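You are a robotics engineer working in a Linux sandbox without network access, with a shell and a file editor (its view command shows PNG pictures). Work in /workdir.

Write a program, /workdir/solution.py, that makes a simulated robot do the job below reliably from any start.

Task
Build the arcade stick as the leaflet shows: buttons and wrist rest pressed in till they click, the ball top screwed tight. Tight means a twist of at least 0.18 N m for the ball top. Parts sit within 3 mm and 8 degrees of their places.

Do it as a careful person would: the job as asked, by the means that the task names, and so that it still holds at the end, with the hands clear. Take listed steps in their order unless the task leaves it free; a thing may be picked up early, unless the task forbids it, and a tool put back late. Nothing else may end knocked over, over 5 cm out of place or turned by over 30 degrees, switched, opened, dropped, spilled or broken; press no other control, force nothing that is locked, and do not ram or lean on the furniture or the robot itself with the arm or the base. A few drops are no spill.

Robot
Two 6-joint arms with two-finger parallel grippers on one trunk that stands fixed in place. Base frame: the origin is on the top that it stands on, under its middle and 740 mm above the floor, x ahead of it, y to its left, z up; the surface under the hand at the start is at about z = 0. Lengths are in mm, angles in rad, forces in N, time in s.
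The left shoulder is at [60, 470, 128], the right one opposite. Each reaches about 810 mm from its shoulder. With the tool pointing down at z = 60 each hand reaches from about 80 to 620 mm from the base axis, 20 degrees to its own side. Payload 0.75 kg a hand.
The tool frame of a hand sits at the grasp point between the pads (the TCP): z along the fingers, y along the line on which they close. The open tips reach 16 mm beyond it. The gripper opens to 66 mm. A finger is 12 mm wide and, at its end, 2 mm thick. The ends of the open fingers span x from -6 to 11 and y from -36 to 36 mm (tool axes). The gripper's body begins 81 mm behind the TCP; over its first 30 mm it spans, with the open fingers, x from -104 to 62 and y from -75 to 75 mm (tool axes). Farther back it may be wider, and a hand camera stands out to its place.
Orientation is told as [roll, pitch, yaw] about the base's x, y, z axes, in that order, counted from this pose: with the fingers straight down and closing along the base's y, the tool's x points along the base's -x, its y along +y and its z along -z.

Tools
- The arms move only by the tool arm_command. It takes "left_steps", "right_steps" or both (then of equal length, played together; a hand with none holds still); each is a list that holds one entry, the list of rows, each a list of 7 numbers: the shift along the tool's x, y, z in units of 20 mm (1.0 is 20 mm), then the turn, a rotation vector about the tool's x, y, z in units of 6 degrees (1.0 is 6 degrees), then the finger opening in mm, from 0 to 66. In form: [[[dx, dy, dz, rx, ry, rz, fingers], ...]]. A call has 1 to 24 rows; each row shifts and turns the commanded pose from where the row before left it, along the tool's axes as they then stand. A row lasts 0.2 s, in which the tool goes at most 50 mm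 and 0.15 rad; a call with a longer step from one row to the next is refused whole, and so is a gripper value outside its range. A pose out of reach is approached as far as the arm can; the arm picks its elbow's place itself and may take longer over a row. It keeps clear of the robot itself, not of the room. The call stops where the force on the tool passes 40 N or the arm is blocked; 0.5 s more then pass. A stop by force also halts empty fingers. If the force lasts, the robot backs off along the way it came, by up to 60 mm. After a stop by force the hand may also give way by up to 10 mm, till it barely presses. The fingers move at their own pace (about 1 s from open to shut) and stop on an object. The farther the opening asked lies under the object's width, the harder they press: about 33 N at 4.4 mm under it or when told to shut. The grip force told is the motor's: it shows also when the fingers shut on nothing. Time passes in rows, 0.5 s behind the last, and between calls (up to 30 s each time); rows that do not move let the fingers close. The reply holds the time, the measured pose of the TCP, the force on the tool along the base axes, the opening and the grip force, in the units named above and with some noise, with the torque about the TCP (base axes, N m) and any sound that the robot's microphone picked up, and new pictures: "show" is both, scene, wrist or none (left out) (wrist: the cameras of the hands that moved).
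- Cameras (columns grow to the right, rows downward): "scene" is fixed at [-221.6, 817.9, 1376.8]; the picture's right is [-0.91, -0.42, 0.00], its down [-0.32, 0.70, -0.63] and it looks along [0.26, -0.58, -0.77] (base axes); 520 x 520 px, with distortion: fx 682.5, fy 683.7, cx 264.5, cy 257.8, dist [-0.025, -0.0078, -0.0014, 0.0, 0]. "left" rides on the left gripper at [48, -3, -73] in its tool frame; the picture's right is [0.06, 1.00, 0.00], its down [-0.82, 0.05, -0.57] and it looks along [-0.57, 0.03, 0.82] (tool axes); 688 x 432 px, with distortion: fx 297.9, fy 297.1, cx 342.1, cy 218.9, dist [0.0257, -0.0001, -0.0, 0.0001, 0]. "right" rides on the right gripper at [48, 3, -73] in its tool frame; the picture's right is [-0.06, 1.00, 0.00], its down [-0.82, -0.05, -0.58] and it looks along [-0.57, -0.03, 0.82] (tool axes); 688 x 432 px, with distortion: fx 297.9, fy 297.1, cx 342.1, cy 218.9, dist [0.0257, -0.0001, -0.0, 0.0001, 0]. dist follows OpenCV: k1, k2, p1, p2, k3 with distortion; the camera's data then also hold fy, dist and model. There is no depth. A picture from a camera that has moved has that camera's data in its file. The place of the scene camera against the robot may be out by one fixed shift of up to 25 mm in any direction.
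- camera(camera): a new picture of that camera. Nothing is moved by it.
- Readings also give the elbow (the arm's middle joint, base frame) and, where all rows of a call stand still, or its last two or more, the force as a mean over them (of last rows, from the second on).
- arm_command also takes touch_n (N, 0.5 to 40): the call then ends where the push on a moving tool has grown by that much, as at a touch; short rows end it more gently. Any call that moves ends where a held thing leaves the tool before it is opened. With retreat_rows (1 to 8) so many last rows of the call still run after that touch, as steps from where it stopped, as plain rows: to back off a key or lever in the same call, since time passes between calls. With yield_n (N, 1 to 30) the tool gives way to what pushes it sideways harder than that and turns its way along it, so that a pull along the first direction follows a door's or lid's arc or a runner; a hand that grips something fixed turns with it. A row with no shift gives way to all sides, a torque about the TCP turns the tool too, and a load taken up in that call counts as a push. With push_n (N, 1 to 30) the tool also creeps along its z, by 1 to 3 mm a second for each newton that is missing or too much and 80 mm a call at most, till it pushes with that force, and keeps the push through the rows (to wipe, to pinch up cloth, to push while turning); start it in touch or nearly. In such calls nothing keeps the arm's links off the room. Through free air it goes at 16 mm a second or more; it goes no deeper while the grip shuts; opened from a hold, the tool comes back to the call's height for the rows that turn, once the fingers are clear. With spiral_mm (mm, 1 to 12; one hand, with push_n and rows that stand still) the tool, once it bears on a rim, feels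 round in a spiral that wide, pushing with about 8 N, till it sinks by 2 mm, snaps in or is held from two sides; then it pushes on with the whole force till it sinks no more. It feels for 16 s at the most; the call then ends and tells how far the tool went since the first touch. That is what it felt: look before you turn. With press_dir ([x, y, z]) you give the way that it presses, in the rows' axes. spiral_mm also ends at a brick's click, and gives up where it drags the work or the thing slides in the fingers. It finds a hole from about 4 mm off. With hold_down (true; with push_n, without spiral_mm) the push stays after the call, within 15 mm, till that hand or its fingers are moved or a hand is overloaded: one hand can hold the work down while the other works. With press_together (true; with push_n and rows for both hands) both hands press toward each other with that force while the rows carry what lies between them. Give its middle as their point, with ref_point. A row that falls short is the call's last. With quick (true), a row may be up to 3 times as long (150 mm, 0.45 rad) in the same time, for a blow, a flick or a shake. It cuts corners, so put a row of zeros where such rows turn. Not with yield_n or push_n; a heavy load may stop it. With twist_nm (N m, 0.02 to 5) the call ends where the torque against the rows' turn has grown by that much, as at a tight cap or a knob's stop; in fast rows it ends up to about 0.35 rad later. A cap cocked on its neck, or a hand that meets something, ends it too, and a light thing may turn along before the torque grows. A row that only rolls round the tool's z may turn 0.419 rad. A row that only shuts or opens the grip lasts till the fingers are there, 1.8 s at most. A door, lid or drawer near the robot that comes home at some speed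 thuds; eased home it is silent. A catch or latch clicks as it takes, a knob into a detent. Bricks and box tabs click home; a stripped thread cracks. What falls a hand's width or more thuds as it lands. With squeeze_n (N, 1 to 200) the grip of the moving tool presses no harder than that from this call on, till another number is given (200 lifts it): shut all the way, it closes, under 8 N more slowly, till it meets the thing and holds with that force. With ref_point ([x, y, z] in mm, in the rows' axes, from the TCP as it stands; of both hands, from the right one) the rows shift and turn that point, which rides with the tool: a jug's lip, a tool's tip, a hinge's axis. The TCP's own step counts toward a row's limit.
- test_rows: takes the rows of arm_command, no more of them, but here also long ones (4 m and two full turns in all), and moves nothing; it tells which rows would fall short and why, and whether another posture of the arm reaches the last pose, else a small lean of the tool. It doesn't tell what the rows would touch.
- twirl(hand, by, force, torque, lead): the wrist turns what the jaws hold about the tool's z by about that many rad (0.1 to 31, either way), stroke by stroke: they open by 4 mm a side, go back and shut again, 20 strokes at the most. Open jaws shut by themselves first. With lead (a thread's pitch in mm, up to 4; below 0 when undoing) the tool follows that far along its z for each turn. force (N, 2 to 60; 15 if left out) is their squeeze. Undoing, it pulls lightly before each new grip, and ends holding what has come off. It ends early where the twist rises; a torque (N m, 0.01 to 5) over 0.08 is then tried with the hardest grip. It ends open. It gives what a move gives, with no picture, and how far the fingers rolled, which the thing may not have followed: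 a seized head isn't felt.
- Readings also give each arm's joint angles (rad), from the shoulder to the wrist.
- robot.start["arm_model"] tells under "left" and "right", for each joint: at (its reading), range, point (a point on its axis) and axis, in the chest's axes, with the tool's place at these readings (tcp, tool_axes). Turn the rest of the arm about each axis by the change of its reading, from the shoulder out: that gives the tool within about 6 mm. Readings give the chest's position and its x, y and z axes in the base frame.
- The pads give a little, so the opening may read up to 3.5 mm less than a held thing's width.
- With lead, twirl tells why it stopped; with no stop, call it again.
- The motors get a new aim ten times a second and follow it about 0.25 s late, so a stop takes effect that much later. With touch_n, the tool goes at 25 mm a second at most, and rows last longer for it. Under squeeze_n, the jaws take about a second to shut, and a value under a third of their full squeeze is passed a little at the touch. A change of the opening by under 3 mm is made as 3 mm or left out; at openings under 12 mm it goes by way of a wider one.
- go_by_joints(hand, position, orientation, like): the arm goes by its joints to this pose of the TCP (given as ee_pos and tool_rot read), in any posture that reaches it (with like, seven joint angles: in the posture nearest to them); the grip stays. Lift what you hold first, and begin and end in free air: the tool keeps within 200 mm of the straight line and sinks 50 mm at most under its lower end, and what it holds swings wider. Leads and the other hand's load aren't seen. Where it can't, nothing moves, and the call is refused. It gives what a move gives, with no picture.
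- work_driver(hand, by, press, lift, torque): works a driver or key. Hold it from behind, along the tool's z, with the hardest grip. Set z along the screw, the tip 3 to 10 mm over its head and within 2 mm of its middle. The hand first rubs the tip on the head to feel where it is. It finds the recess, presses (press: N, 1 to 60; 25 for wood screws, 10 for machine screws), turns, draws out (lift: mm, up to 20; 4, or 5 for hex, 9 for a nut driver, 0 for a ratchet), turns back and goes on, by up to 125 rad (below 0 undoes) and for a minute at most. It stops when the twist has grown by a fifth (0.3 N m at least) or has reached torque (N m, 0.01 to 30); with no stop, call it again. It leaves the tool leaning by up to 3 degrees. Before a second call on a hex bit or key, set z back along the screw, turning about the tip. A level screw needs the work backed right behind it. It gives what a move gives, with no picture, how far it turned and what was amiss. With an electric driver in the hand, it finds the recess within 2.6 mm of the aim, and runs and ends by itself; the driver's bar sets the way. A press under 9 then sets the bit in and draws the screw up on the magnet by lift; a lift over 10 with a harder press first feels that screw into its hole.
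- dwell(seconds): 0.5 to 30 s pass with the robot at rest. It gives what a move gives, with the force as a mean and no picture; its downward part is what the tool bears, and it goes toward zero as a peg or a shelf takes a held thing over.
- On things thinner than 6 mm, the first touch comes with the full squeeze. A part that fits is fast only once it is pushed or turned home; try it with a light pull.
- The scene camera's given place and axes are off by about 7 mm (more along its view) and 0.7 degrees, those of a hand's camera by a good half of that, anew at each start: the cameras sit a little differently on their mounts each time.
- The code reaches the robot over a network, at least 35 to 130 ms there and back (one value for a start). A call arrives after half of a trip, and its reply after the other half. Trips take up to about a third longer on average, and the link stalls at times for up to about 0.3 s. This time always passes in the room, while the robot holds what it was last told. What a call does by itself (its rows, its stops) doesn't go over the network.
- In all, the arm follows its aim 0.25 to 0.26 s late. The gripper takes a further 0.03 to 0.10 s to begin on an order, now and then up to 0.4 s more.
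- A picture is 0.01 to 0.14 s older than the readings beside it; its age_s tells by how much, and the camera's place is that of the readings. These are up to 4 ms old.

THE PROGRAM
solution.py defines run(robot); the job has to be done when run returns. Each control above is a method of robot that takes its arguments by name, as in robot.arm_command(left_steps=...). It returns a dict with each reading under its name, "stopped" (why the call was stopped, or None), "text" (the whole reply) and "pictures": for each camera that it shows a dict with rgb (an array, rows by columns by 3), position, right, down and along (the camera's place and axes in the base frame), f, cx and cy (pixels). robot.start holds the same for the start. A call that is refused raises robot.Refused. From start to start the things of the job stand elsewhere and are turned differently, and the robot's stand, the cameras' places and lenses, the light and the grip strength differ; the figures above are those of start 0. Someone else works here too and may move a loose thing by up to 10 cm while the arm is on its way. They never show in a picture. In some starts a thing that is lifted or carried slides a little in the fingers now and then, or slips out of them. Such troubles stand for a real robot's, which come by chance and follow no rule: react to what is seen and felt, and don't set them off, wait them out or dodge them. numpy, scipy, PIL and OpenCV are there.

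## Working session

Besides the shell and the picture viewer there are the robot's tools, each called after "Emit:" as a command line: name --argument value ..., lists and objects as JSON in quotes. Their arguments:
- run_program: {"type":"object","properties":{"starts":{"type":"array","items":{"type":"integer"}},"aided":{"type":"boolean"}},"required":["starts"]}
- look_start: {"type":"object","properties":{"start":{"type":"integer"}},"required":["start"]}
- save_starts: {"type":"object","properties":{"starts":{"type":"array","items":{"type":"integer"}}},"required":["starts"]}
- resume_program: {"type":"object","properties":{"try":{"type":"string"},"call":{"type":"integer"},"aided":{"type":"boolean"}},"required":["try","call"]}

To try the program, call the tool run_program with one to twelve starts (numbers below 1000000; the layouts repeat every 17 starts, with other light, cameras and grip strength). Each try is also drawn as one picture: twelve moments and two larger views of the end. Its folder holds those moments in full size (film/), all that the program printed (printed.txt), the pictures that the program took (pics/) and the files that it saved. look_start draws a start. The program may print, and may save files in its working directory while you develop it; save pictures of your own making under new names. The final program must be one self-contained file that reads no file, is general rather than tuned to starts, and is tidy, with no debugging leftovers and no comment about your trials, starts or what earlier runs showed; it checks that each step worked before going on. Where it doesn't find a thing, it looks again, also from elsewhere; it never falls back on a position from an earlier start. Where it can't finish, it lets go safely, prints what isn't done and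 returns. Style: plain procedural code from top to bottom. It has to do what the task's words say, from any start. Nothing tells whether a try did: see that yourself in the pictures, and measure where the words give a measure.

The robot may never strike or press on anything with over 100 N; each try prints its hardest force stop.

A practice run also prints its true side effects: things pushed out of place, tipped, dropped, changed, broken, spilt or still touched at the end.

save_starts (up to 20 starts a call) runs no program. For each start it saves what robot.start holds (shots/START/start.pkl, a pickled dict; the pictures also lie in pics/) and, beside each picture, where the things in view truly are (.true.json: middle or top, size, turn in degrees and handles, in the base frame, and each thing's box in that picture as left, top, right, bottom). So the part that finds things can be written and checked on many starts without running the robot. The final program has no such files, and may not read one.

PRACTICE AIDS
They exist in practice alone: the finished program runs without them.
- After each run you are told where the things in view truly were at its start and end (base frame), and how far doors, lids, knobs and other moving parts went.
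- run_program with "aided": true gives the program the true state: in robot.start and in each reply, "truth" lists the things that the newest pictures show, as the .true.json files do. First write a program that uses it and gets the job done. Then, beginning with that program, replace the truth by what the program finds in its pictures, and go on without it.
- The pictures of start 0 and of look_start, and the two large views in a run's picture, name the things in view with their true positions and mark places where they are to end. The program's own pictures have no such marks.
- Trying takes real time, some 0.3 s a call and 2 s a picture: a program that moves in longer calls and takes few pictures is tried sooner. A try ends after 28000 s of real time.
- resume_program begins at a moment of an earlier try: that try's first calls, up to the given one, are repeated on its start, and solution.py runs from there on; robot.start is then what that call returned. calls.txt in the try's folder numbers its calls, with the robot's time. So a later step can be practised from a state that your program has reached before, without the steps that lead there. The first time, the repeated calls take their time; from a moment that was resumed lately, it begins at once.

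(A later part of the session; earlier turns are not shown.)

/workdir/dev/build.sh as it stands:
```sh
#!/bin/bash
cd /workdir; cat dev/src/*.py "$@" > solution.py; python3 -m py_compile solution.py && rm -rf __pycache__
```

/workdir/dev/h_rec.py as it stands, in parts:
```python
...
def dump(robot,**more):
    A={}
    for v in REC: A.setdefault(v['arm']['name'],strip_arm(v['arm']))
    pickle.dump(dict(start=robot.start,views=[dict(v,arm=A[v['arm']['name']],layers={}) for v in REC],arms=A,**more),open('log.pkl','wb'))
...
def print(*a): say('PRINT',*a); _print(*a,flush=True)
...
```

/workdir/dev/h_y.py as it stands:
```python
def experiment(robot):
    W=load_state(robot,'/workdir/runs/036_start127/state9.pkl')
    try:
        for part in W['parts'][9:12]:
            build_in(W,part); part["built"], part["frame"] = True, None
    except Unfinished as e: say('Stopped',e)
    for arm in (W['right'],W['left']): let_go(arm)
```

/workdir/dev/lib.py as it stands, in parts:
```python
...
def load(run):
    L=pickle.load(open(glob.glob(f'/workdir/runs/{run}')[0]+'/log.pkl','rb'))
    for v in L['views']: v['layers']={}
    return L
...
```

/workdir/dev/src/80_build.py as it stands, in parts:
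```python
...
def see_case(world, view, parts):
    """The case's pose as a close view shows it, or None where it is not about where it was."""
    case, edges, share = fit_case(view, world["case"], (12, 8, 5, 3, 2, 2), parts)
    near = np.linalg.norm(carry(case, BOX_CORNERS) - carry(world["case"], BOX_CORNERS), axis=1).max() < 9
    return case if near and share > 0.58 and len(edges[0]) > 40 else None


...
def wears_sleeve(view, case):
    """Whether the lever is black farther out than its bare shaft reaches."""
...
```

```bash
cd /workdir; cat dev/src/70_handle.py dev/src/75_ball.py dev/src/85_screw.py
```

```text
# ---------------------------------------------------------------- taking parts and setting them down

# For each kind: the point on its axis that is gripped, where that point lies in the tool frame,
# and how far the hand may lean when it builds the part in.
GRIPS = {
    "arcade button": (5.0, (3.0, 0, 10.5), 0.46),
    "menu button": (5.0, (3.0, 0, 10.5), 0.46),
    "wrist rest": (2.7, (3.0, 0, 11.5), 0.05),
    "sleeve": (7.0, (3.0, 0, 10.0), 0.2),
    "dust disc": (0.0, (3.0, 0, 11.5), 0.2),
    "ball top": (0.0, (0.0, 0, 7.0), 0.07),
}
YAWS = np.radians(np.arange(-180, 180, 15))
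PITCHES = (0.0, -0.15, 0.15, -0.3, 0.3, -0.45, 0.45, -0.6, 0.6, -0.75, 0.75)
# The most that a part may lean in the fingers and still be stood up when it is set down.
RIGHTABLE = 1.0
HOVER = 45.0
# Where the closed fingers end, in the tool frame.
CLOSED_TIPS = np.array([3.3, 0.0, 15.8])
# What it costs to have room for only so many of the margins.
CRAMPED = (np.inf, 12, 6, 3, 1.5, 0.5, 0)


def is_endwise(kind, hold):
    """Whether a part is held by its ends."""
    return kind != "ball top" and abs(hold[1, 2]) > 0.7


def toward_hand(kind, frame, axes):
    """A part's pose, told end for end where it is the same both ways and its top points away from the hand."""
    flip = kind in ("sleeve", "dust disc") and frame[:3, 2] @ axes[:, 2] > 0
    return frame @ np.diag([-1.0, 1, -1, 1]) if flip else frame


def grasp_pose(kind, frame, axes):
    """The tool's pose, with these axes, that grips a resting part."""
    along, point, _ = GRIPS[kind]
    along *= not is_endwise(kind, axes.T @ frame[:3, :3])
    tool = pose(carry(toward_hand(kind, frame, axes), along * UP) - axes @ point, axes)
    floor = carry(frame, CLOUDS[kind])[:, 2].min()
    if kind == "dust disc":
        floor = -np.inf if abs(floor - PEG_SHOULDER) < 4 or floor > CASE_TOP + 15 else floor - 1.3
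    elif floor > CASE_TOP - 20:
        floor = max(floor, CASE_TOP)
    return shifted(tool, max(floor + 1.0 - carry(tool, [TIP_FRONT, TIP_REAR])[:, 2].min(), 0) * UP)


def breadth(kind, hold):
    """How wide a part is between the fingers."""
    return np.ptp(CLOUDS[kind] @ hold[1, :3])


def backed(tool, distance):
    return tool @ pose(-distance * UP)


def lean_of(hold):
    """The hand's pitch at which the part that it holds is upright."""
    return np.arctan2(hold[0, 2], -hold[2, 2])


def upright_axes(hold, yaw):
    """The tool's axes, at a yaw, at which the part that it holds is upright."""
    return turn(yaw * UP) @ turn_onto(TOOL_DOWN @ hold[:3, 2], UP) @ TOOL_DOWN


def can_build(world, arm, kind, hold, allowance=0.0):
    """Whether a part can be built in as this hand holds it."""
    return arm is world["right"] and angle_between(hold[:3, 2], -UP) < GRIPS[kind][2] + allowance


def ease(arm, tool):
    """A cost for the wrist's turn from the middle of its range and for stretching; None out of reach."""
    joints = posture(arm, tool)
    return None if joints is None else 0.25 * joints[5] ** 2 + 3 * max(0.6 - joints[2], 0)


def plan_grasp(world, part):
    """The best grasp of a part: the arm, the tool's axes and the opening; None if there is none."""
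    kind, frame, maps, best = part["kind"], part["frame"], map_heights(world, part), (130, None)
    way = frame[:3, 0] if kind == "wrist rest" else frame[:3, 2]
    quarters = (0, 2) if kind in ("wrist rest", "ball top") else range(4)
    yaws = YAWS if np.hypot(*way[:2]) < 0.04 else np.arctan2(way[1], way[0]) + np.pi / 2 * np.array(quarters)
    for arm, yaw, pitch in product((world["right"], world["left"]), yaws, PITCHES[:3] if kind == "wrist rest" else PITCHES):
        axes = tool_axes(yaw, pitch)
        tool = grasp_pose(kind, frame, axes)
        costs = [ease(arm, place) for place in (tool, backed(tool, HOVER))]
        if None in costs:
            continue
        hold = inverse(tool) @ toward_hand(kind, frame, axes)
        cost = max(costs) + 4 * abs(pitch) + 8 * sum(np.abs(tool - other).max() < 12 and angle_between(axes[:, 0], other[:3, 0]) < 0.6
                                                     for other in part["blocked"])
        if not can_build(world, arm, kind, hold):
            lean = abs(lean_of(hold))
            cost += 35 if is_endwise(kind, hold) else 5 + 8 * max(lean - 0.7, 0) + 10 * (lean > RIGHTABLE)
        for gap in (20, 14, 9):
            opening = breadth(kind, hold) + gap
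            points = np.vstack([carry(backed(tool, back), hand_points(wide))
                                for back, wide in ((0, opening), (HOVER / 2, opening), (HOVER, OPEN))])
            # Where no grasp has room by the map, the one that lacks the least is felt for.
            room = room_for(maps, points)
            total = cost + 0.1 * (20 - gap) + (CRAMPED[room] if room else 45 - 2 * clearance(maps[0], points))
            if total < best[0]:
                best = (total, (arm, axes, opening))
    return best[1]


def hand_view(view):
    """A view with its camera told in the tool frame."""
    return dict(view, camera=view["mount"], blocks=(), held=True)


def measure_hold(view, part):
    """Where a part sits in the fingers, from a view of that hand and where it sat before; None if it is not seen."""
    kind, best = part["kind"], (0.45, None)
    slack = {"wrist rest": (5, 0.1, 0, 0, 0, 1), "ball top": (5, 0.5, 2, 0, 0, 0)}.get(kind, (5, 0.5, 2, 0, 4, 0))
    for shift in ((0, 0, 0), (0, 0, 4), (4, 0, 0), (-4, 0, 0))[:1 if kind == "wrist rest" else 4]:
        fitted, ((fit, shown),) = fit_part([hand_view(view)], part, shifted(part["hold"], shift), slack, (12, 8, 5, 3, 2))
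        if fit / (shown + 3) > best[0] + 0.03:
            best = (fit / (shown + 3), fitted)
        if best[0] > 0.75:
            break
    return best[1]


def see_part(world, view, part):
    """A resting part's pose as a close view shows it, or None where it is not about where it was."""
    mark_blocks(world, [view])
    kind, before, best = part["kind"], part["frame"], (0.0, None)
    for floor in floors_under(world, part, before):
        frame = pose(lying(kind, before[:3, 3], floor, before[:3, 2])[:3, 3], before[:3, :3])
        frame = fit_part([view], part, frame, (10, 10, 0, 0, 0, 10 * has_heading(kind, frame)), (24, 16, 10, 6))[0]
        mark, frame = judge([view], part, frame)
        mark -= 0.3 if np.linalg.norm((frame - before)[:2, 3]) < 3 else 0.55
        if mark > best[0]:
            best = (mark, frame)
    return best[1]


def ball_turn(view, before, frame):
    """The ball's axes from the hole that a view shows, or else from how far it has rolled off its side."""
    hole = find_hole(view, frame[:3, 3])[1]
    if hole is not None:
        return turn_onto(UP, -hole)
    return turn(np.cross(UP, (frame - before)[:3, 3]) / BALL * (before[2, 2] < 0.95)) @ before[:3, :3]


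def look_closely(world, arm, part, axes):
    """A resting part's pose as the hand sees it from just above its grasp, or None."""
    tool = grasp_pose(part["kind"], part["frame"], axes)
    for aside in (40, 20, 0) if part["kind"] == "sleeve" and part["frame"][2, 2] > 0.7 else (0, 30):
        if travel(world, arm, backed(tool, HOVER) @ pose((aside, 0, 0))):
            view = look(arm)
            frame = see_part(world, view, part)
            if frame is not None:
                return pose(frame[:3, 3], ball_turn(view, part["frame"], frame)) if part["kind"] == "ball top" else frame
    part["blocked"].append(tool)
    return None


def still_holds(arm, part):
    """Whether a part is still between the fingers; if not, notes where it was lost and opens them."""
    if part["hold"] is None:
        return False
    width = breadth(part["kind"], part["hold"])
    if arm["width"] < 0.55 * width or "left the tool" in (arm["reply"]["stopped"] or ""):
        print(f"The {part['name']} slipped out of the fingers.")
        part["hold"], part["last seen"] = None, tool_pose(arm)[:3, 3] * (1, 1, 0)
        set_grip(arm, width + 9)
    return part["hold"] is not None


def pick(world, arm, part, axes, opening):
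    """Looks at a part from close by, takes it and lifts it; tells whether the hand has it."""
    kind, before, arm["grip"] = part["kind"], part["frame"], OPEN
    part["last seen"], part["frame"] = before[:3, 3], look_closely(world, arm, part, axes)
    frame = part["frame"]
    if frame is None or np.linalg.norm((frame - before)[:3, 3]) > 9 or angle_between(frame[:3, 2], before[:3, 2]) > 0.35:
        return False
    if has_heading(kind, frame):
        axes = frame[:3, :3] @ before[:3, :3].T @ axes
    tool, arm["grip"] = grasp_pose(kind, frame, axes), opening
    if posture(arm, tool) is None:
        return False
    if move(arm, backed(tool, HOVER - 5), 15) and move(arm, backed(tool, 7), 5, touch_n=12) and settle(arm, tool, 0.9, 4):
        set_grip(arm, 0)
        hold = inverse(tool_pose(arm)) @ toward_hand(kind, frame, axes)
        if -6 < arm["width"] - breadth(kind, hold) < 2.5:
            part["hold"], part["frame"] = shifted(hold, (0, -hold[1, 3], 0)), None
            withdraw(arm, 30 * UP)
            return still_holds(arm, part)
        set_grip(arm, opening)
    part["blocked"].append(tool)
    withdraw(arm, HOVER * -axes[:, 2])
    return False


def drag_clear(world, arm, part, axes):
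    """Drags the wrist rest aside by its pad if the fingers have no room round it; tells whether that was needed."""
    frame, maps, points = part["frame"], map_heights(world, part), hand_points(2 * REST_HALF[1] + 9)
    tool = grasp_pose(part["kind"], frame, axes)
    rooms = {aside: room_for(maps[:4], carry(tool @ pose((0, aside, 0)), points)) for aside in (0, 20, -20, 35, -35)}
    aside = max(rooms, key=rooms.get)
    if rooms[0] > 1 or aside == 0 or frame[2, 3] > CASE_TOP:
        return False
    on_pad, arm["grip"] = pose(carry(frame, REST_HALF[2] * UP) - axes @ CLOSED_TIPS, axes), 0.0
    if travel(world, arm, shifted(on_pad, HOVER * UP)) and move(arm, shifted(on_pad, 6 * UP), 5, touch_n=12):
        lower(arm, on_pad, 3.5, -6.5)
        push_along(arm, [(0, aside / 12)] * 16, push_n=5)
    withdraw(arm, HOVER * UP)
    part["last seen"], part["frame"] = frame[:3, 3], None
    return True


def fetch(world, part):
    """Takes a part with the hand that suits it; gives that arm, or None."""
    if part["frame"] is None:
        return None
    grasp = plan_grasp(world, part)
    if grasp is None:
        part["last seen"], part["frame"] = part["frame"][:3, 3], None
        return None
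    arm, axes, opening = grasp
    make_way(world, arm)
    if part is world["rest"] and drag_clear(world, arm, part, axes):
        return None
    return arm if pick(world, arm, part, axes, opening) else None


def resting_axes(kind, hold, yaw):
    """The tool's axes, at a yaw, that stand a held part up, or else lay it as a step toward that."""
    lean, most = lean_of(hold), max(PITCHES)
    if is_endwise(kind, hold):
        return tool_axes(yaw)
    if abs(lean) < most and abs(hold[1, 2]) < 0.3:
        return upright_axes(hold, yaw)
    if kind != "ball top" and abs(lean) > RIGHTABLE:
        lean -= np.sign(lean) * np.pi / 2
    return tool_axes(yaw, np.clip(lean, -most, most))


def can_go_on(world, part, frame):
    """Whether a part that is left at this pose stands upright or can be turned farther that way by its next grasp."""
    tilt = angle_between(toward_hand(part["kind"], frame, TOOL_DOWN)[:3, 2], UP)
    if tilt < 0.4:
        return True
    grasp = plan_grasp(world, dict(part, frame=frame, blocked=[]))
    if grasp is None:
        return False
    hold = grasp[1].T @ toward_hand(part["kind"], frame, grasp[1])[:3, :3]
    return not is_endwise(part["kind"], hold) and abs(lean_of(hold)) < max(tilt - 0.55, 0.2)


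def plan_setting(world, arm, part):
    """The tool's pose that rests its part on a free patch of the table within the right hand's reach."""
    kind, hold, maps, options = part["kind"], part["hold"], map_heights(world, part), []
    free, clear_of_tall = (cv2.distanceTransform(np.uint8(maps[0] <= height), cv2.DIST_L2, 5) * MAP_CELL
                           for height in (0, 30))
    cost = (np.linalg.norm(MAP_SPOTS - tool_pose(arm)[:3, 3], axis=2) / 100
            - np.minimum(free, 80) / 10 - np.minimum(clear_of_tall, 130) / 20)[::8, ::8].ravel()
    spots, hand = MAP_SPOTS[::8, ::8].reshape(-1, 3), hand_points(arm["width"] + 20)
    usable = (free[::8, ::8].ravel() > 22) & (spots[:, 0] > 130) & (spots[:, 1] > -440)
    for one, reach in ((world["right"], 520), (arm, 560)):
        away = np.linalg.norm((spots - one["points"][1])[:, :2], axis=1)
        usable &= (away < reach) & (away > 230)
    for index, yaw in product(np.flatnonzero(usable)[np.argsort(cost[usable])][:80], YAWS[::2]):
        axes = resting_axes(kind, hold, yaw)
        frame = lying(kind, spots[index], 0.3, axes @ hold[:3, 2])
        tool = pose(frame[:3, 3] - axes @ hold[:3, 3], axes)
        tool = shifted(tool, max(0.5 - carry(tool, hand[hand[:, 2] > 0])[:, 2].min(), 0) * UP)
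        total = cost[index] + CRAMPED[room_for(maps, carry(tool, hand))]
        if kind == "wrist rest":
            total += CRAMPED[room_for(maps, carry(tool @ hold, hull(kind)) + UP)]
        costs = [ease(arm, place) for place in (tool, shifted(tool, 30 * UP))] if total < np.inf else [None]
        if None not in costs:
            options.append((total + max(costs), tool))
    tools = [tool for _, tool in sorted(options, key=lambda option: option[0])]
    return next((tool for tool in tools[:60] if can_go_on(world, part, tool @ hold)), tools[0] if tools else None)


def set_down(world, arm, part):
    """Rests a held part on the table, as nearly upright as the hand can, and lets go."""
    kind, seen = part["kind"], measure_hold(look(arm), part)
    part["hold"] = part["hold"] if seen is None else seen
    tool = plan_setting(world, arm, part)
    if tool is None or not travel(world, arm, shifted(tool, 25 * UP), part):
        return
    if move(arm, shifted(tool, 5 * UP), 5, touch_n=10):
        lower(arm, tool, 2.5, 0.0)
    if still_holds(arm, part):
        frame = tool_pose(arm) @ part["hold"]
        if kind != "ball top" and frame[2, 2] > 0.9:
            frame[:3, :3] = turn_onto(frame[:3, 2], UP) @ frame[:3, :3]
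        part["frame"], part["hold"], part["blocked"] = frame, None, []
        set_grip(arm, arm["width"] + 5)
    set_grip(arm, arm["grip"] + 12)
    withdraw(arm, HOVER * -tool[:3, 2])


def put_away(world, arm, part):
    """Frees a hand of the part that it may still hold."""
    for _ in range(3):
        if still_holds(arm, part):
            set_down(world, arm, part)
    if part["hold"] is not None:
        raise Unfinished(f"the {part['name']} could not be set down")


# ---------------------------------------------------------------- the ball's hole

# Where the right hand holds the ball out, and how the left hand is turned to look at it.
SHOWING = pose((330, 0, 260), tool_axes(np.radians(60), -1.0))
PEERING = tool_axes(np.radians(-120), -1.0)


def find_hole(view, centre):
    """How clearly a view shows the ball's hole, a dark spot with red all round it, and its direction or None."""
    red, green, _ = colours(view).transpose(2, 0, 1) + 6
    toward = turn_onto(UP, unit(view["camera"][:3, 3] - centre))
    grid = np.radians(np.array(list(product(np.arange(-66, 67, 1.5), repeat=2))))
    grid = grid[np.hypot(*grid.T) < np.radians(66)]
    frames = toward @ Rotation.from_rotvec(np.column_stack([grid, np.zeros(len(grid))])).as_matrix()

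    def ring(image, radius):
        points = centre + np.einsum("nij,kj->nki", frames, radius * spokes(12) + 16.0 * UP)
        return sample(image, project(view, points).reshape(len(frames), -1, 2))

    dark = np.log(np.hstack([ring(red, 0.8), ring(red, 1.8)]).mean(axis=1))
    score = (np.log(np.sort(ring(red, 4.3))[:, 1]) - dark) * (np.sort(ring(red / green, 4.3))[:, 2] > 1.3)
    if score.max() < 0.25:
        return 0.0, None
    near = frames[:, :, 2] @ frames[score.argmax(), :, 2] > np.cos(0.2)
    weights = near * np.maximum(score - 0.5 * score.max(), 0)
    return score.max(), unit(weights @ frames[:, :, 2])


def inspect_ball(world, part):
    """Shows the held ball to the left camera and notes which way its hole points; tells whether that was seen."""
    right, left, found = world["right"], world["left"], []
    left["grip"] = OPEN
    if not (travel(world, right, SHOWING, part) and still_holds(right, part)
            and travel(world, left, facing(left, SHOWING[:3, 3], PEERING, 185))):
        return False
    view = look(right)
    seen = measure_hold(view, part)
    part["hold"] = part["hold"] if seen is None else seen
    found.append(find_hole(hand_view(view), part["hold"][:3, 3]))
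    for roll in (0.0, 2.0, -2.0):
        if move(right, SHOWING @ pose(axes=turn(roll * UP))) and still_holds(right, part):
            view = look(left)
            ball, ((fit, _),) = fit_part([view], part, tool_pose(right) @ part["hold"], (15, 15, 15, 0, 0, 0), (28, 18, 10, 6, 3, 2))
            score, hole = find_hole(view, ball[:3, 3])
            if fit > 15 and hole is not None:
                found.append((score, tool_pose(right)[:3, :3].T @ hole))
    make_way(world, right)
    if not still_holds(right, part):
        return False
    best = max(found, key=lambda entry: entry[0])[1]
    # An unseen hole may lie under a finger.
    hole = unit(np.array([0.0, 1.0, -0.3])) if best is None else unit(
        sum(score * way for score, way in found if way is not None and angle_between(way, best) < 0.2))
    part["hold"][:3, :3] = turn_onto(UP, -hole)
    return best is not None


# ---------------------------------------------------------------- screwing the ball on

# The wrist's angles at the start and at the end of a stroke.
STROKE_START, STROKE_END = -2.6, 2.1
# The thread's pitch, and how far above its seat the ball lies on the thread's start.
THREAD_PITCH, THREAD_START = 1.0, 5.3
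# How many turns more than the thread has are tried.
LOST_TURNS = 10
# The twist beyond the wrist's friction to which the ball is turned, in N m: half as much again as tight.
TIGHT = 0.27
# How the ball is held once it is on its thread.
CENTRED = pose((0, 0, 7), TOOL_DOWN)


def twist(arm, hold, angle, **options):
    """Turns the hand clockwise about the ball, along the thread if it grips; tells whether nothing stopped it."""
    ball, sink = forward(arm, arm["aim"])[0] @ hold, THREAD_PITCH / (2 * np.pi) * (arm["grip"] == 0)
    frames = [ball @ pose(-share * sink * UP, turn(-share * UP)) @ inverse(hold)
              for share in np.linspace(0, angle, int(abs(angle) / (0.25 if hold is CENTRED else 0.14)) + 2)]
    arm["aim"] = solve_joints(arm, frames[-1], arm["aim"] + angle * np.eye(6)[5])
    return send(arm, rows_along(frames, arm["grip"]) + still_rows(arm, 1), **options)


def stroke(arm, part, hold, frictions):
    """Turns the gripped ball on by a stroke and lets go; tells whether its twist showed it to be tight."""
    before, shown = arm["joints"][5], 0
    if twist(arm, hold, max(STROKE_END - before, 0.1), twist_nm=0.12):
        frictions.append(arm["twist"])
    else:
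        for _ in range(14):
            if shown < 2 and arm["width"] > 30 and arm["joints"][5] < STROKE_END + 0.7:
                twist(arm, hold, 0.05)
                shown = (shown + 1) * (arm["twist"] - max(np.median(frictions), 0.05) > TIGHT)
    part["proud"] -= THREAD_PITCH * (arm["joints"][5] - before) / (2 * np.pi)
    set_grip(arm, 48)
    return shown == 2


def set_on_stud(world, part, tool):
    """Lowers the lined-up ball onto the stud and, if it goes on, gives it a first turn and lets go."""
    arm, entry, hold = world["right"], HEIGHTS["ball top"][0], part["hold"]
    part["proud"] = 0.0
    move(arm, shifted(tool, (entry + 12) * UP))
    for aside in (0 * UP, 0 * UP, *1.4 * spokes(4)):
        place = shifted(tool, aside)
        settle(arm, shifted(place, (entry + 4) * UP), 0.3)
        if lower(arm, place, entry + 1.5, 0.0, 10.0) or not still_holds(arm, part):
            break
        if tool_pose(arm)[2, 3] - tool[2, 3] < THREAD_START + 2:
            part["hold"], part["proud"] = None, THREAD_START
            stroke(arm, part, hold, [0.05])
            break
        move(arm, shifted(place, (entry + 7) * UP), 3, False)
    withdraw(arm, 35 * UP)


def see_ball(view, part, middle):
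    """The middle of the ball on the lever, whose height is known, as a view shows it; None if it is not seen."""
    ball, ((fit, shown),) = fit_part([view], part, pose(middle), (8, 8, 3, 0, 0, 0), (24, 14, 8, 4, 2))
    return at_height(view, project(view, ball[:3, 3]), middle[2])[0] if fit > 0.3 * shown > 3 else None


def screw_home(world, part):
    """Screws the ball below the hand on, gripping it anew by sight for each stroke; tells whether it is tight."""
    arm, frictions, tight = world["right"], [0.05], False
    spot = carry(world["case close by"], part["seat"])
    upright = turn_onto(tool_pose(arm)[:3, 2], -UP) @ tool_pose(arm)[:3, :3]
    joints = posture(arm, pose(spot + 40 * UP, upright))
    axes = turn(((arm["joints"] if joints is None else joints)[5] - STROKE_START) * UP) @ upright
    move(arm, pose(spot + 40 * UP, axes))
    for _ in range(16):
        middle = see_ball(look(arm), part, spot + max(part["proud"], 0) * UP)
        if middle is None or not settle(arm, pose(middle + CENTRED[2, 3] * UP, axes), 0.7, 8):
            break
        spot[:2] = middle[:2]
        set_grip(arm, 0)
        tight = stroke(arm, part, CENTRED, frictions)
        if tight:
            break
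        if arm["adrift"]:
            withdraw(arm, 30 * UP)
        twist(arm, CENTRED, STROKE_START - arm["joints"][5])
    set_grip(arm, OPEN)
    withdraw(arm, 35 * UP)
    if part["proud"] < -LOST_TURNS * THREAD_PITCH and not tight:
        raise Unfinished("the ball top turns on without getting tight")
    return tight and part["proud"] < 1
```

```bash
cd /workdir; cat dev/h_rec.py dev/h_drop.py dev/lib.py dev/res.sh dev/sum.sh; ls runs/048_start171 | head -40; grep -n "" runs/048_start171/trace.txt | tail -90
```

```text
# ---- dev recorder
import pickle,time,traceback,os
np.set_printoptions(precision=1,suppress=True,linewidth=200)
REC=[]; G={'calls':0}
def look(arm):
    reply = arm["robot"].camera(camera=arm["name"])
    v=make_view(arm, reply["pictures"][arm["name"]])
    v['truth']=reply.get('truth'); v['n']=len(REC); v['call']=G['calls']
    v['offsets']=arm['offsets'].copy(); v['by']=traceback.extract_stack()[-2].name
    if 'W' in G:
        v['case']=G['W']['case']; v['parts']=[{k:(x.copy() if hasattr(x,'copy') else x) for k,x in p.items()} for p in G['W']['parts']]
    REC.append(v); return v
def strip_arm(a): return {k:v for k,v in a.items() if k not in('robot','reply')}
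def dump(robot,**more):
    A={}
    for v in REC: A.setdefault(v['arm']['name'],strip_arm(v['arm']))
    pickle.dump(dict(start=robot.start,views=[dict(v,arm=A[v['arm']['name']],layers={}) for v in REC],arms=A,**more),open('log.pkl','wb'))
_print=print
def say(*a):
    with open('trace.txt','a') as f: _print(*a,file=f)
def print(*a): say('PRINT',*a); _print(*a,flush=True)
def miss(arm,goal):
    t=tool_pose(arm); return np.r_[t[:3,3]-goal[:3,3],np.degrees(turn_vector(t[:3,:3]@goal[:3,:3].T))]
def told(arm,n=260):
    r=arm['reply']; return f"F{arm['force']} w{arm['width']} "+' '.join(l for l in r['text'].split('\n') if not any(k in l for k in('_ee_pos','_tool_rot','_wrist_force','_ft_torque','_width','_gripper_force','joint angles','_elbow','chest','time_s','truth','mean force','joints allow')))[:n]
def tr(arm,name):
    return [(t['centre'],t['tilt'],t['yaw']) for t in look(arm)['truth'] or [] if name in t['name']]
class Counted:
    def __init__(s,r): s.r=r; s.start=r.start; s.Refused=r.Refused
    def __getattr__(s,k):
        def call(**kw):
            G['calls']+=1
            if G['calls']-G.get('since',0)>G.get('limit',330): raise KeyError('too many calls')
            r=getattr(s.r,k)(**kw); G['t']=r.get('time_s',G.get('t',0))
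            for l in [l for l in r.get('text','').splitlines() if l.startswith('heard') or 'approached as far' in l]+([r['stopped']] if r.get('stopped') else []): say('   !',G['calls'],k,l[:150])
            return r
        return call
def brief(x):
    if isinstance(x,np.ndarray) and x.shape==(4,4): return f"{x[:3,3]}z{np.round(x[:3,2],2).tolist()}"
    if isinstance(x,dict): return x.get('name','')
    if isinstance(x,tuple): return ' '.join(brief(y) for y in x)
    if isinstance(x,np.ndarray) and x.shape==(3,3): return str(np.degrees(Rotation.from_matrix(x@TOOL_DOWN).as_euler('xyz')).round())
    if isinstance(x,float): return f'{x:.2f}'
    return str(x)
def trace(name,show=None):
    f=globals()[name]
    def g(*a,**k):
        r=f(*a,**k); s=brief(r) if show is None else show(r,*a)
        if s is not None: say(f" {G['calls']}/v{len(REC)-1} {name}",s)
        return r
    globals()[name]=g
for n in('plan_grasp','look_closely','measure_hold','install','is_seated','find_case_again','plan_setting','find_hole','follow_case','make_fast','screw_home'): trace(n)
trace('search',lambda r,W,p:brief(p['frame']))
trace('pick',lambda r,W,a,p,*_:f"{r} w{a['width']} {brief(p['hold'])}")
trace('inspect_ball',lambda r,W,p:f"{r} {brief(p['hold'])}")
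trace('slide_in',lambda r,a:f"{tool_pose(a)[:3,3]} {told(a,500)}")
trace('see_case',lambda r,W,v,*_:'None' if r is None else f"{(r-W['case'])[:3,3]} {np.degrees(turn_vector(r[:3,:3]@W['case'][:3,:3].T))}")
trace('lower',lambda r,a,t,*_:f"{r} {miss(a,t)} F{a['force']}")
trace('feel_for_seat',lambda r,a:f"{tool_pose(a)[:3,3]} {told(a,500)}")
trace('drag_clear',lambda r,W,a,p,*_:f"{r} {brief(p['frame'])}" if r else None)
trace('press',lambda r,W,*_:f"{r}")
trace('travel',lambda r,W,a,g,*_:None if r else f"FAILED {a['name']} {brief(g)}")
trace('twist',lambda r,a,h,ang:f"{r} {ang:.2f} q6 {a['joints'][5]:.2f} T {a['twist']:.2f} w{a['width']} {tool_pose(a)[:3,3]} F{a['force']}")
trace('stroke',lambda r,a,p,*_:f"{r} proud {p['proud']:.2f}")
MOVES=[]
_send=send
def send(arm,rows,**o):
    q=arm['joints'].copy(); aim=arm['aim'].copy(); ad=arm['adrift']; ok=_send(arm,rows,**o)
    MOVES.append(dict(arm=arm['name'],q0=q,aim=aim,q1=arm['joints'].copy(),o=o,n=len(rows),ok=ok,adrift=ad,call=G['calls'],F=arm['force'],goal=G.pop('goal',None),by=[f.name for f in traceback.extract_stack()[-4:-1]],lead=arm['lead'].copy()))
    return ok
_aim_for=aim_for
def aim_for(arm,goal,*a): G['goal']=goal; return _aim_for(arm,goal,*a)
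def save_state(W,name):
    pickle.dump((dict(W,right=strip_arm(W['right']),left=strip_arm(W['left'])),G['calls']),open(name+'.pkl','wb'))
_build_in=build_in
def build_in(W,p):
    G['W']=W; G['since']=G['calls']; i=[q is p for q in W['parts']].index(True); save_state(W,f'state{i}')
    say(f"== {i} {p['name']} call {G['calls']} t{G.get('t',0):.0f} {brief(p['frame'])}"); _build_in(W,p)
def load_state(robot,path):
    W,G['calls']=pickle.load(open(path,'rb')); G['since']=G['calls']
    for n in('right','left'): W[n]['robot']=robot; W[n]['reply']=robot.start
    for p in W['parts']: p.setdefault('proud',0.0)
    W['board'][2,3]=7.5
    G['W']=W; return W
_run=run
def run(robot):
    robot=Counted(robot); t0=time.time()
    try: (globals().get('experiment') or _run)(robot)
    finally:
        say('end',G['calls'],G.get('t'),round(time.time()-t0)); W=G.get('W',{}); dump(robot,moves=MOVES,case=W.get('case'),clutter=W.get('clutter'),board=W.get('board'))

# ---- dev: drop parts on purpose
RNG=np.random.default_rng(int(time.time()*1000)%100000+os.getpid())
_travel2=travel
def drop(arm,mode):
    say('DROP',mode,tool_pose(arm)[:3,3]); g=arm['grip']; set_grip(arm,arm['width']+7); set_grip(arm,0)
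def travel(W,arm,goal,part=None):
    mode=None
    if part is not None and part['hold'] is not None and not part.get('dropped'):
        part['dropped']=True; mode=RNG.choice(['start','mid','mid','end',None])
        if part['kind']=='ball top' and mode in('mid','end'): mode='start'
    if mode=='start': drop(arm,mode)
    if mode=='mid':
        s=RNG.uniform(0.3,0.8); p=s*goal[:3,3]+(1-s)*tool_pose(arm)[:3,3]; p[2]=max(goal[2,3],100)
        _travel2(W,arm,pose(p,goal[:3,:3]),part); drop(arm,mode)
    ok=_travel2(W,arm,goal,part)
    if mode=='end': drop(arm,mode)
    if mode:
        v=look(arm); say('TRUTH',[(t['centre'],t['tilt']) for t in v['truth'] if part['kind'] in t['name'] and abs(t['centre'][2]-46)>0.5 and (t['tilt']>3 or t['centre'][2]>20 or np.hypot(*(t['centre'][:2]-tool_pose(arm)[:2,3]))<150)])
    return ok
_build_in2=build_in
def build_in(W,p):
    try: _build_in2(W,p)
    except (Unfinished,KeyError) as e:
        say('GAVE UP',p['name'],e); G['since']=G['calls']
        for a in (W['right'],W['left']): let_go(a)
        p['hold']=None
import glob,pickle,json,sys,os,time
exec(''.join(open(f).read() for f in sorted(glob.glob('/workdir/dev/src/*.py'))))
np.set_printoptions(precision=1,suppress=True,linewidth=200)
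def load(run):
    L=pickle.load(open(glob.glob(f'/workdir/runs/{run}')[0]+'/log.pkl','rb'))
    for v in L['views']: v['layers']={}
    return L
def save(name,img): cv2.imwrite(name,cv2.cvtColor(np.clip(img,0,255).astype(np.uint8),cv2.COLOR_RGB2BGR))
def truth_of(n):
    s=pickle.load(open(f'/workdir/shots/{n%17}/start.pkl','rb')); return s
def crop_fit(v,part,frame,size=200,half=None,search=2):
    c=project(v,frame[:3,3])[0]; pts,nr=outline(v,part['kind'],frame); px=project(v,carry(frame,pts))
    half=half or max(14,np.abs(px-c).max()*1.35); k=size/2/half
    M=np.array([[k,0,size/2-k*c[0]],[0,k,size/2-k*c[1]]]); im=cv2.warpAffine(v['picture']['rgb'],M,(size,size),flags=cv2.INTER_CUBIC)
    (p,f,n),sh=match_outline(v,part,frame,search)
    for q in px: cv2.circle(im,tuple(np.round(M@[*q,1]).astype(int).tolist()),1,(255,255,255),-1)
    for q in f: cv2.circle(im,tuple(np.round(M@[*q,1]).astype(int).tolist()),1,(255,0,255),-1)
    return im
def grid(ims,cols):
    ims=list(ims)+[ims[0]*0]*(-len(ims)%cols); return np.vstack([np.hstack(ims[i:i+cols]) for i in range(0,len(ims),cols)])
def moves(L,a,b):
    for m in L['moves']:
        if a<=m['call']<=b:
            arm=L['arms'][m['arm']]; t=forward(arm,m['q1']+arm['offsets'])[0]; s=''
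            if m['goal'] is not None: g=forward(arm,m['goal']+arm['offsets'])[0]; s=f"miss{(t-g)[:3,3]} dq{(m['q1']-m['goal'])*1000} mv{((m['q1']-m['q0'])*1000).round()}"
            print(m['call'],m['arm'][0],'/'.join(m['by'][-3:]),m['ok'],'A'*m['adrift'],t[:3,3],'F',m['F'],s)
#!/bin/bash
# res.sh RUN i : build a hook that resumes RUN at part i
cd /workdir
cat > dev/h_y.py <<P
def experiment(robot):
    W=load_state(robot,'/workdir/runs/$1/state$2.pkl')
    try:
        for part in W['parts'][$2:${3:-12}]:
            build_in(W,part); part["built"], part["frame"] = True, None
    except Unfinished as e: say('Stopped',e)
    for arm in (W['right'],W['left']): let_go(arm)
P
dev/build.sh dev/h_rec.py dev/h_y.py; grep "^== $2 " runs/$1/trace.txt runs/$1/printed.txt -h 2>/dev/null
#!/bin/bash
# odd lines of runs
for r in "$@"; do echo "#### $r"; f=$r/trace.txt; [ -f $f ] || f=$r/printed.txt; grep -v "heard: snap\|twist\|stroke\|torque grew" $f | grep -n "False\|None\|FAILED\|!\|search\|PRINT\|^end\|Error\|agree\|feel_for\|find_case" | grep -v "find_hole\|follow_case" | cut -c1-170 | head -${N:-25}; done
calls.txt
film
film.png
log.pkl
pics
printed.txt
solution.py
state0.pkl
state1.pkl
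state10.pkl
state11.pkl
state2.pkl
state3.pkl
state4.pkl
state5.pkl
state6.pkl
state7.pkl
state8.pkl
state9.pkl
trace.txt
225: 614/v109 pick True w26.8 [ 3.   0.  16.3]z[0.0, 0.0, -1.0]
226: 618/v110 measure_hold [ 2.2  0.  16.3]z[0.0, 0.0, -1.0]
227: 618/v110 see_case [0.7 0.9 0.5] [-0.3 -0.2 -0.2]
228: 628/v110 lower False [-0.5  0.4  1.7  0.   0.1 -0.2] F[-1.1 -1.5  7.6]
229: 633/v110 slide_in [ 207.3 -155.2   71.3] F[-2.4 -7.7  5.4] w27.9 
230: 636/v110 install True
231: 638/v111 see_case [0.5 0.7 0.4] [-0.3 -0.2 -0.1]
232: 638/v111 is_seated True
233:   ! 650 arm_command heard: snap
234: 651/v111 press True
235: 651/v111 make_fast True
236:== 9 sleeve call 651 t953 [ 323.6 -330.3   13.2]z[0.0, 0.0, 1.0]
237: 651/v111 plan_grasp right [  0.   9. -60.] 33.00
238: 653/v112 look_closely [ 323.1 -329.3   13. ]z[0.0, 0.0, 1.0]
239: 662/v112 pick True w12.0 [ 3.2  0.  17.3]z[0.15, 0.0, -0.99]
240:DROP mid [ 293.9 -138.5  128.5]
241:TRUTH [([296.0, -138.0, 57.0], 90)]
242:PRINT The sleeve slipped out of the fingers.
243: 669/v113 install True
244: 671/v114 see_case [0.3 0.3 0.2] [-0.1 -0.1 -0.1]
245: 671/v114 is_seated True
246: 671/v114 make_fast True
247:== 10 dust disc call 671 t985 [ 298.  -392.7   28.6]z[0.0, 0.0, 1.0]
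248: 671/v114 plan_grasp right [ 0.  0. 15.] 57.95
249: 673/v115 look_closely [ 297.8 -392.5   28.6]z[0.0, 0.0, 1.0]
250: 680/v115 pick True w35.8 [ 2.2  0.  11.5]z[-0.0, 0.0, -1.0]
251: 683/v116 measure_hold [ 2.6  0.  11.6]z[-0.0, 0.0, -1.0]
252: 683/v116 see_case [0.6 0.4 0.6] [-0.3 -0.  -0. ]
253: 705/v116 lower True [ 0.3  0.3  7.2  0.2 -0.1 -0.1] F[0.9 0.7 2. ]
254: 707/v116 install True
255: 709/v117 see_case [0.4 0.5 0.5] [-0.3 -0.1 -0.1]
256: 709/v117 is_seated True
257: 709/v117 make_fast True
258:== 11 ball top call 709 t1032 [ 454.3 -300.7   15.8]z[0.0, 0.0, 1.0]
259: 709/v117 plan_grasp right [ 0.  0. 90.] 54.27
260: 711/v118 find_hole 0.00 None
261: 711/v118 look_closely [ 453.9 -299.7   15.8]z[0.0, 0.0, 1.0]
262: 716/v118 pick True w32.8 [-0.5  0.   6.2]z[0.0, 0.0, -1.0]
263: 719/v119 measure_hold [0.5 0.1 4.4]z[0.0, 0.0, -1.0]
264: 719/v119 find_hole 0.00 None
265: 721/v120 find_hole 1.6112866 [ 0.4  0.7 -0.6]
266: 723/v121 find_hole 1.6189117 [ 0.4  0.7 -0.5]
267: 726/v122 find_hole 1.4729416 [ 0.4  0.7 -0.6]
268: 727/v122 inspect_ball True [0.5 0.1 4.4]z[-0.0, 0.0, -1.0]
269: 729/v123 measure_hold [ 0.4 -0.   4.6]z[-0.0, 0.0, -1.0]
270: 729/v123 see_case [0.7 0.3 0.3] [-0.1 -0.1 -0. ]
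271: 740/v123 lower False [-0.4 -0.4  6.3 -0.1  0.2  0.1] F[-1.6 -3.6 10.6]
272: 741/v123 twist True 2.31 q6 2.09 T 0.04 w32.8 [279.8 -79.6 103.5] F[-3.  -1.1  6.9]
273: 742/v123 stroke False proud 4.93
274: 743/v123 install True
275: 745/v124 see_case [-0.1  0.4 -0.2] [ 0.1  0.  -0.1]
276: 745/v124 is_seated True
277: 755/v125 twist True 4.70 q6 2.10 T 0.03 w32.8 [279.6 -79.5 102.1] F[ 0.1  0.  -0.8]
278: 756/v125 stroke False proud 4.19
279: 757/v125 twist True -4.70 q6 -2.59 T -0.02 w47.8 [279.9 -80.3 102.5] F[-0.7 -1.3 -1.2]
280: 763/v126 twist True 4.69 q6 2.09 T 0.07 w33.0 [279.8 -79.8 101.9] F[ 2.2  4.5 -0.1]
281: 764/v126 stroke False proud 3.44
282: 765/v126 twist True -4.69 q6 -2.59 T -0.01 w48.0 [279.4 -81.2 102. ] F[-0.5 -1.4 -1.1]
283: 770/v127 twist True 4.70 q6 2.09 T 0.02 w33.0 [278.9 -80.5 101.4] F[ 0.3 -1.  -0.3]
284: 771/v127 stroke False proud 2.70
285: 772/v127 twist True -4.70 q6 -2.59 T 0.00 w48.0 [278.5 -80.3 101.8] F[ 0.6  0.4 -0.1]
286: 778/v128 twist True 4.70 q6 2.09 T 0.06 w33.1 [278.8 -80.2 102. ] F[-0.1 -1.8 -0.3]
287: 779/v128 stroke False proud 1.95
288: 780/v128 twist True -4.70 q6 -2.60 T 0.04 w48.1 [277.8 -79.7 102.3] F[-0.5 -0.8  0.3]
289: 786/v129 twist True 4.70 q6 2.09 T 0.03 w33.1 [278.6 -80.7 101.5] F[0.2 0.9 1.5]
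290: 787/v129 stroke False proud 1.20
291: 788/v129 twist True -4.69 q6 -2.59 T 0.02 w48.1 [277.5 -82.3 101.4] F[ 1.4  0.9 -0.1]
292: 796/v130 twist True 4.71 q6 2.09 T 0.08 w33.1 [278.3 -80.5 101. ] F[-1.1 -3.2  0. ]
293: 797/v130 stroke False proud 0.46
294: 798/v130 twist True -4.70 q6 -2.59 T -0.00 w48.2 [278.7 -79.  102.6] F[ 1.2  2.3 -0.4]
295: 804/v131 twist True 4.70 q6 2.10 T -0.01 w33.1 [277.4 -81.1 100.2] F[-1.  -1.1 -0.3]
296: 805/v131 stroke False proud -0.29
297: 806/v131 twist True -4.70 q6 -2.60 T 0.03 w48.2 [279.4 -79.  103.5] F[-0.5  1.1 -1.3]
298:   ! 812 arm_command stopped in row 12 (right hand): the torque grew by the amount asked; the commanded pose is now the measured one
299: 812/v132 twist False 4.69 q6 -0.20 T -0.18 w33.1 [277.3 -79.5  99.7] F[-0.6 -0.3  0.7]
300: 813/v132 twist True 0.05 q6 -0.20 T 0.20 w33.1 [277.3 -79.5  99.7] F[ 0.6 -1.7 -0.8]
301: 814/v132 twist True 0.05 q6 -0.16 T 0.20 w33.1 [277.4 -79.5  99.7] F[1.  2.  0.7]
302: 815/v132 twist True 0.05 q6 -0.11 T 0.25 w33.1 [277.4 -79.5  99.7] F[1.4 2.1 0.6]
303: 816/v132 twist True 0.05 q6 -0.06 T 0.27 w33.1 [277.5 -79.5  99.7] F[ 0.1 -0.5 -0.6]
304: 817/v132 twist True 0.05 q6 -0.01 T 0.26 w33.1 [277.5 -79.6  99.6] F[2.1 2.2 0.9]
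305: 818/v132 twist True 0.05 q6 0.03 T 0.33 w33.1 [277.5 -79.6  99.6] F[1.  1.5 0.6]
306: 819/v132 twist True 0.05 q6 0.09 T 0.26 w33.0 [277.5 -79.6  99.6] F[0.8 1.1 1.5]
307: 820/v132 twist True 0.05 q6 0.13 T 0.27 w32.8 [277.6 -79.7  99.6] F[ 0.7 -0.5  1.1]
308: 821/v132 twist True 0.05 q6 0.18 T 0.35 w32.8 [277.6 -79.7  99.6] F[-0.3 -1.   0.2]
309: 822/v132 twist True 0.05 q6 0.21 T 0.51 w32.8 [277.6 -79.8  99.6] F[ 1.3  0.5 -0.1]
310: 823/v132 stroke True proud -0.74
311: 826/v132 screw_home True
312: 826/v132 make_fast True
313:PRINT The arcade stick is built.
314:end 832 1248.5 571
```

```bash
cd /workdir; dev/build.sh; cat > dev/t27.py <<'P'
exec(open('/workdir/dev/lib.py').read())
# collect views in which the lever is seen close, with truth whether sleeve is on
import re
out=[]
for run in sorted(glob.glob('/workdir/runs/04[0-8]_start*')):
    name=os.path.basename(run)
    if not os.path.exists(run+'/log.pkl'): continue
    try: L=load(name)
    except Exception as e: print(name,e); continue
    for v in L['views']:
        if 'parts' not in v or v.get('truth') is None: continue
        if v['by'] not in('make_fast','line_up'): continue
        if v['arm']['name']!='right': continue
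        P=v['parts']
        n=sum(p['built'] for p in P)
        if n not in (9,10): continue
        case=see_case({'case':v['case']},v,P)
        if case is None: continue
        sl=[t for t in v['truth'] if 'sleeve' in t['name']]
        out.append(dict(run=name,n=v['n'],by=v['by'],built=n,case=case,view={k:x for k,x in v.items() if k not in('layers',)},sl=sl))
        print(name,v['n'],v['by'],n,[(t['centre'],t['tilt']) for t in sl],wears_sleeve(v,case))
pickle.dump(out,open('/workdir/dev/sleeve.pkl','wb'))
P
python3 dev/t27.py 2>&1 | tail -130
```

```text
040_start138 53 line_up 9 [([333.0, -86.0, 116.0], 0)] False
040_start138 54 make_fast 9 [([333.0, -84.0, 63.0], 0)] True
040_start138 60 line_up 10 [([333.0, -84.0, 63.0], 0)] False
040_start138 61 make_fast 10 [([334.0, -84.0, 63.0], 0)] True
040_start139 46 line_up 9 [([316.0, -73.0, 112.0], 0)] False
040_start139 47 make_fast 9 [([318.0, -72.0, 63.0], 0)] True
040_start139 49 line_up 10 [([318.0, -72.0, 63.0], 0)] False
040_start139 50 make_fast 10 [([318.0, -72.0, 63.0], 0)] True
040_start141 49 line_up 9 [([287.0, -188.0, 116.0], 0)] False
040_start141 50 make_fast 9 [([286.0, -188.0, 63.0], 0)] True
040_start141 52 line_up 10 [([286.0, -188.0, 63.0], 0)] False
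040_start141 53 make_fast 10 [([286.0, -188.0, 63.0], 0)] True
040_start143 53 line_up 9 [([316.0, -72.0, 117.0], 1)] True
040_start143 54 make_fast 9 [([318.0, -72.0, 63.0], 0)] True
040_start143 56 line_up 10 [([318.0, -72.0, 63.0], 0)] False
040_start143 57 make_fast 10 [([318.0, -72.0, 63.0], 0)] True
041_start144 63 line_up 9 [([204.0, -153.0, 122.0], 179)] False
041_start144 64 make_fast 9 [([205.0, -154.0, 63.0], 180)] True
041_start144 66 make_fast 10 [([205.0, -154.0, 63.0], 180)] True
041_start144 67 make_fast 10 [([205.0, -154.0, 63.0], 180)] True
041_start144 68 make_fast 10 [([205.0, -154.0, 63.0], 180)] True
041_start144 69 make_fast 10 [([205.0, -154.0, 63.0], 180)] True
041_start144 82 line_up 10 [([205.0, -154.0, 63.0], 180)] False
041_start144 83 make_fast 10 [([205.0, -154.0, 63.0], 180)] True
041_start147 48 line_up 9 [([315.0, -72.0, 117.0], 0)] True
041_start147 49 make_fast 9 [([318.0, -72.0, 63.0], 0)] True
041_start147 51 line_up 10 [([318.0, -72.0, 63.0], 0)] False
041_start147 52 make_fast 10 [([318.0, -72.0, 63.0], 0)] True
041_start148 51 line_up 9 [([249.0, -61.0, 115.0], 0)] False
041_start148 52 make_fast 9 [([248.0, -63.0, 63.0], 0)] True
041_start148 54 line_up 10 [([248.0, -63.0, 63.0], 0)] False
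041_start148 55 make_fast 10 [([248.0, -63.0, 63.0], 0)] True
041_start151 48 line_up 9 [([311.0, -90.0, 116.0], 1)] False
041_start151 49 make_fast 9 [([312.0, -90.0, 63.0], 0)] True
041_start151 55 line_up 10 [([312.0, -90.0, 63.0], 0)] False
041_start151 56 make_fast 10 [([313.0, -90.0, 63.0], 0)] True
042_start153 52 line_up 9 [([233.0, -209.0, 115.0], 0)] False
042_start153 53 make_fast 9 [([233.0, -209.0, 63.0], 0)] True
042_start153 55 line_up 10 [([233.0, -209.0, 63.0], 0)] False
042_start153 56 make_fast 10 [([232.0, -209.0, 63.0], 0)] True
042_start162 48 line_up 9 [([272.0, -227.0, 118.0], 0)] False
042_start162 49 make_fast 9 [([275.0, -223.0, 63.0], 0)] True
042_start162 51 line_up 10 [([275.0, -223.0, 63.0], 0)] False
042_start162 52 make_fast 10 [([275.0, -223.0, 63.0], 0)] True
042_start163 50 line_up 9 [([157.0, -151.0, 114.0], 0)] False
042_start163 51 make_fast 9 [([154.0, -147.0, 63.0], 0)] True
042_start163 53 line_up 10 [([154.0, -147.0, 63.0], 0)] False
042_start163 54 make_fast 10 [([154.0, -147.0, 63.0], 0)] True
044_start166 9 line_up 9 [([328.0, -88.0, 114.0], 0)] True
044_start166 10 make_fast 9 [([329.0, -86.0, 63.0], 0)] True
044_start166 12 line_up 10 [([329.0, -86.0, 63.0], 0)] False
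044_start166 13 make_fast 10 [([330.0, -87.0, 63.0], 0)] True
045_start154 53 line_up 9 [([272.0, -78.0, 114.0], 0)] False
045_start154 54 make_fast 9 [([274.0, -78.0, 63.0], 0)] True
045_start154 56 line_up 10 [([274.0, -78.0, 63.0], 0)] False
045_start154 57 make_fast 10 [([275.0, -77.0, 63.0], 0)] True
045_start159 53 line_up 9 [([310.0, -77.0, 114.0], 0)] True
045_start159 54 make_fast 9 [([310.0, -76.0, 63.0], 0)] True
045_start159 60 line_up 10 [([310.0, -76.0, 63.0], 0)] False
045_start159 61 make_fast 10 [([310.0, -76.0, 63.0], 0)] True
045_start167 47 line_up 9 [([320.0, -142.0, 114.0], 0)] False
045_start167 48 make_fast 9 [([318.0, -141.0, 63.0], 0)] True
045_start167 50 line_up 10 [([318.0, -141.0, 63.0], 0)] False
045_start167 51 make_fast 10 [([319.0, -142.0, 63.0], 0)] True
046_start169 47 line_up 9 [([309.0, -85.0, 115.0], 0)] False
046_start169 48 make_fast 9 [([309.0, -82.0, 63.0], 0)] True
046_start169 50 line_up 10 [([309.0, -82.0, 63.0], 0)] False
046_start169 51 make_fast 10 [([309.0, -82.0, 63.0], 0)] True
046_start170 63 line_up 9 [([232.0, -208.0, 115.0], 0)] True
046_start170 64 make_fast 9 [([233.0, -208.0, 63.0], 0)] True
046_start170 67 line_up 10 [([233.0, -208.0, 63.0], 0)] False
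046_start170 68 make_fast 10 [([233.0, -209.0, 63.0], 0)] True
046_start174 45 line_up 9 [([330.0, -189.0, 115.0], 0)] False
046_start174 46 make_fast 9 [([328.0, -188.0, 63.0], 0)] True
046_start174 48 line_up 10 [([328.0, -188.0, 63.0], 0)] False
046_start174 49 make_fast 10 [([328.0, -188.0, 63.0], 0)] True
046_start183 49 line_up 9 [([330.0, -88.0, 114.0], 0)] True
046_start183 50 make_fast 9 [([330.0, -86.0, 63.0], 0)] True
046_start183 52 line_up 10 [([330.0, -86.0, 63.0], 0)] False
046_start183 53 make_fast 10 [([329.0, -87.0, 63.0], 0)] True
047_start172 47 line_up 9 [([334.0, -82.0, 114.0], 1)] False
047_start172 48 make_fast 9 [([334.0, -84.0, 63.0], 0)] True
047_start172 50 line_up 10 [([334.0, -84.0, 63.0], 0)] False
047_start172 51 make_fast 10 [([333.0, -84.0, 63.0], 0)] True
047_start175 49 line_up 9 [([287.0, -188.0, 116.0], 0)] False
047_start175 50 make_fast 9 [([286.0, -188.0, 63.0], 0)] True
047_start175 52 line_up 10 [([286.0, -188.0, 63.0], 0)] False
047_start175 53 make_fast 10 [([286.0, -188.0, 63.0], 0)] True
047_start178 66 line_up 9 [([206.0, -153.0, 117.0], 180)] False
047_start178 67 make_fast 9 [([205.0, -154.0, 63.0], 180)] True
047_start178 69 line_up 10 [([205.0, -154.0, 63.0], 180)] False
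047_start178 70 make_fast 10 [([205.0, -154.0, 63.0], 180)] True
047_start179 48 line_up 9 [([273.0, -224.0, 116.0], 0)] False
047_start179 49 make_fast 9 [([275.0, -223.0, 63.0], 0)] True
047_start179 51 line_up 10 [([275.0, -223.0, 63.0], 0)] False
047_start179 52 make_fast 10 [([275.0, -223.0, 63.0], 0)] True
048_start171 114 make_fast 9 [([296.0, -138.0, 57.0], 90)] True
048_start171 116 line_up 10 [([296.0, -138.0, 57.0], 90)] False
048_start171 117 make_fast 10 [([296.0, -138.0, 57.0], 90)] False
048_start173 158 line_up 9 [([318.0, -73.0, 114.0], 1)] True
048_start173 159 make_fast 9 [([318.0, -72.0, 63.0], 0)] True
048_start173 163 make_fast 10 [([318.0, -72.0, 63.0], 0)] True
048_start173 164 make_fast 10 [([318.0, -72.0, 63.0], 0)] True
048_start173 165 make_fast 10 [([318.0, -72.0, 63.0], 0)] False
048_start173 166 make_fast 10 [([318.0, -72.0, 63.0], 0)] True
048_start180 108 make_fast 9 [([179.0, -163.0, 57.0], 90)] False
048_start180 109 make_fast 9 [([179.0, -163.0, 57.0], 90)] False
048_start180 110 make_fast 9 [([179.0, -163.0, 57.0], 90)] False
048_start180 111 make_fast 9 [([179.0, -163.0, 57.0], 90)] False
048_start180 127 line_up 9 [([154.0, -149.0, 117.0], 180)] False
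048_start180 128 make_fast 9 [([153.0, -147.0, 63.0], 180)] True
048_start180 131 make_fast 10 [([153.0, -147.0, 63.0], 180)] True
048_start180 132 make_fast 10 [([153.0, -147.0, 63.0], 180)] True
048_start180 133 make_fast 10 [([153.0, -147.0, 63.0], 180)] True
048_start180 134 make_fast 10 [([153.0, -147.0, 63.0], 180)] True
048_start180 139 line_up 10 [([153.0, -147.0, 63.0], 180)] False
048_start180 140 make_fast 10 [([154.0, -147.0, 63.0], 180)] True
```

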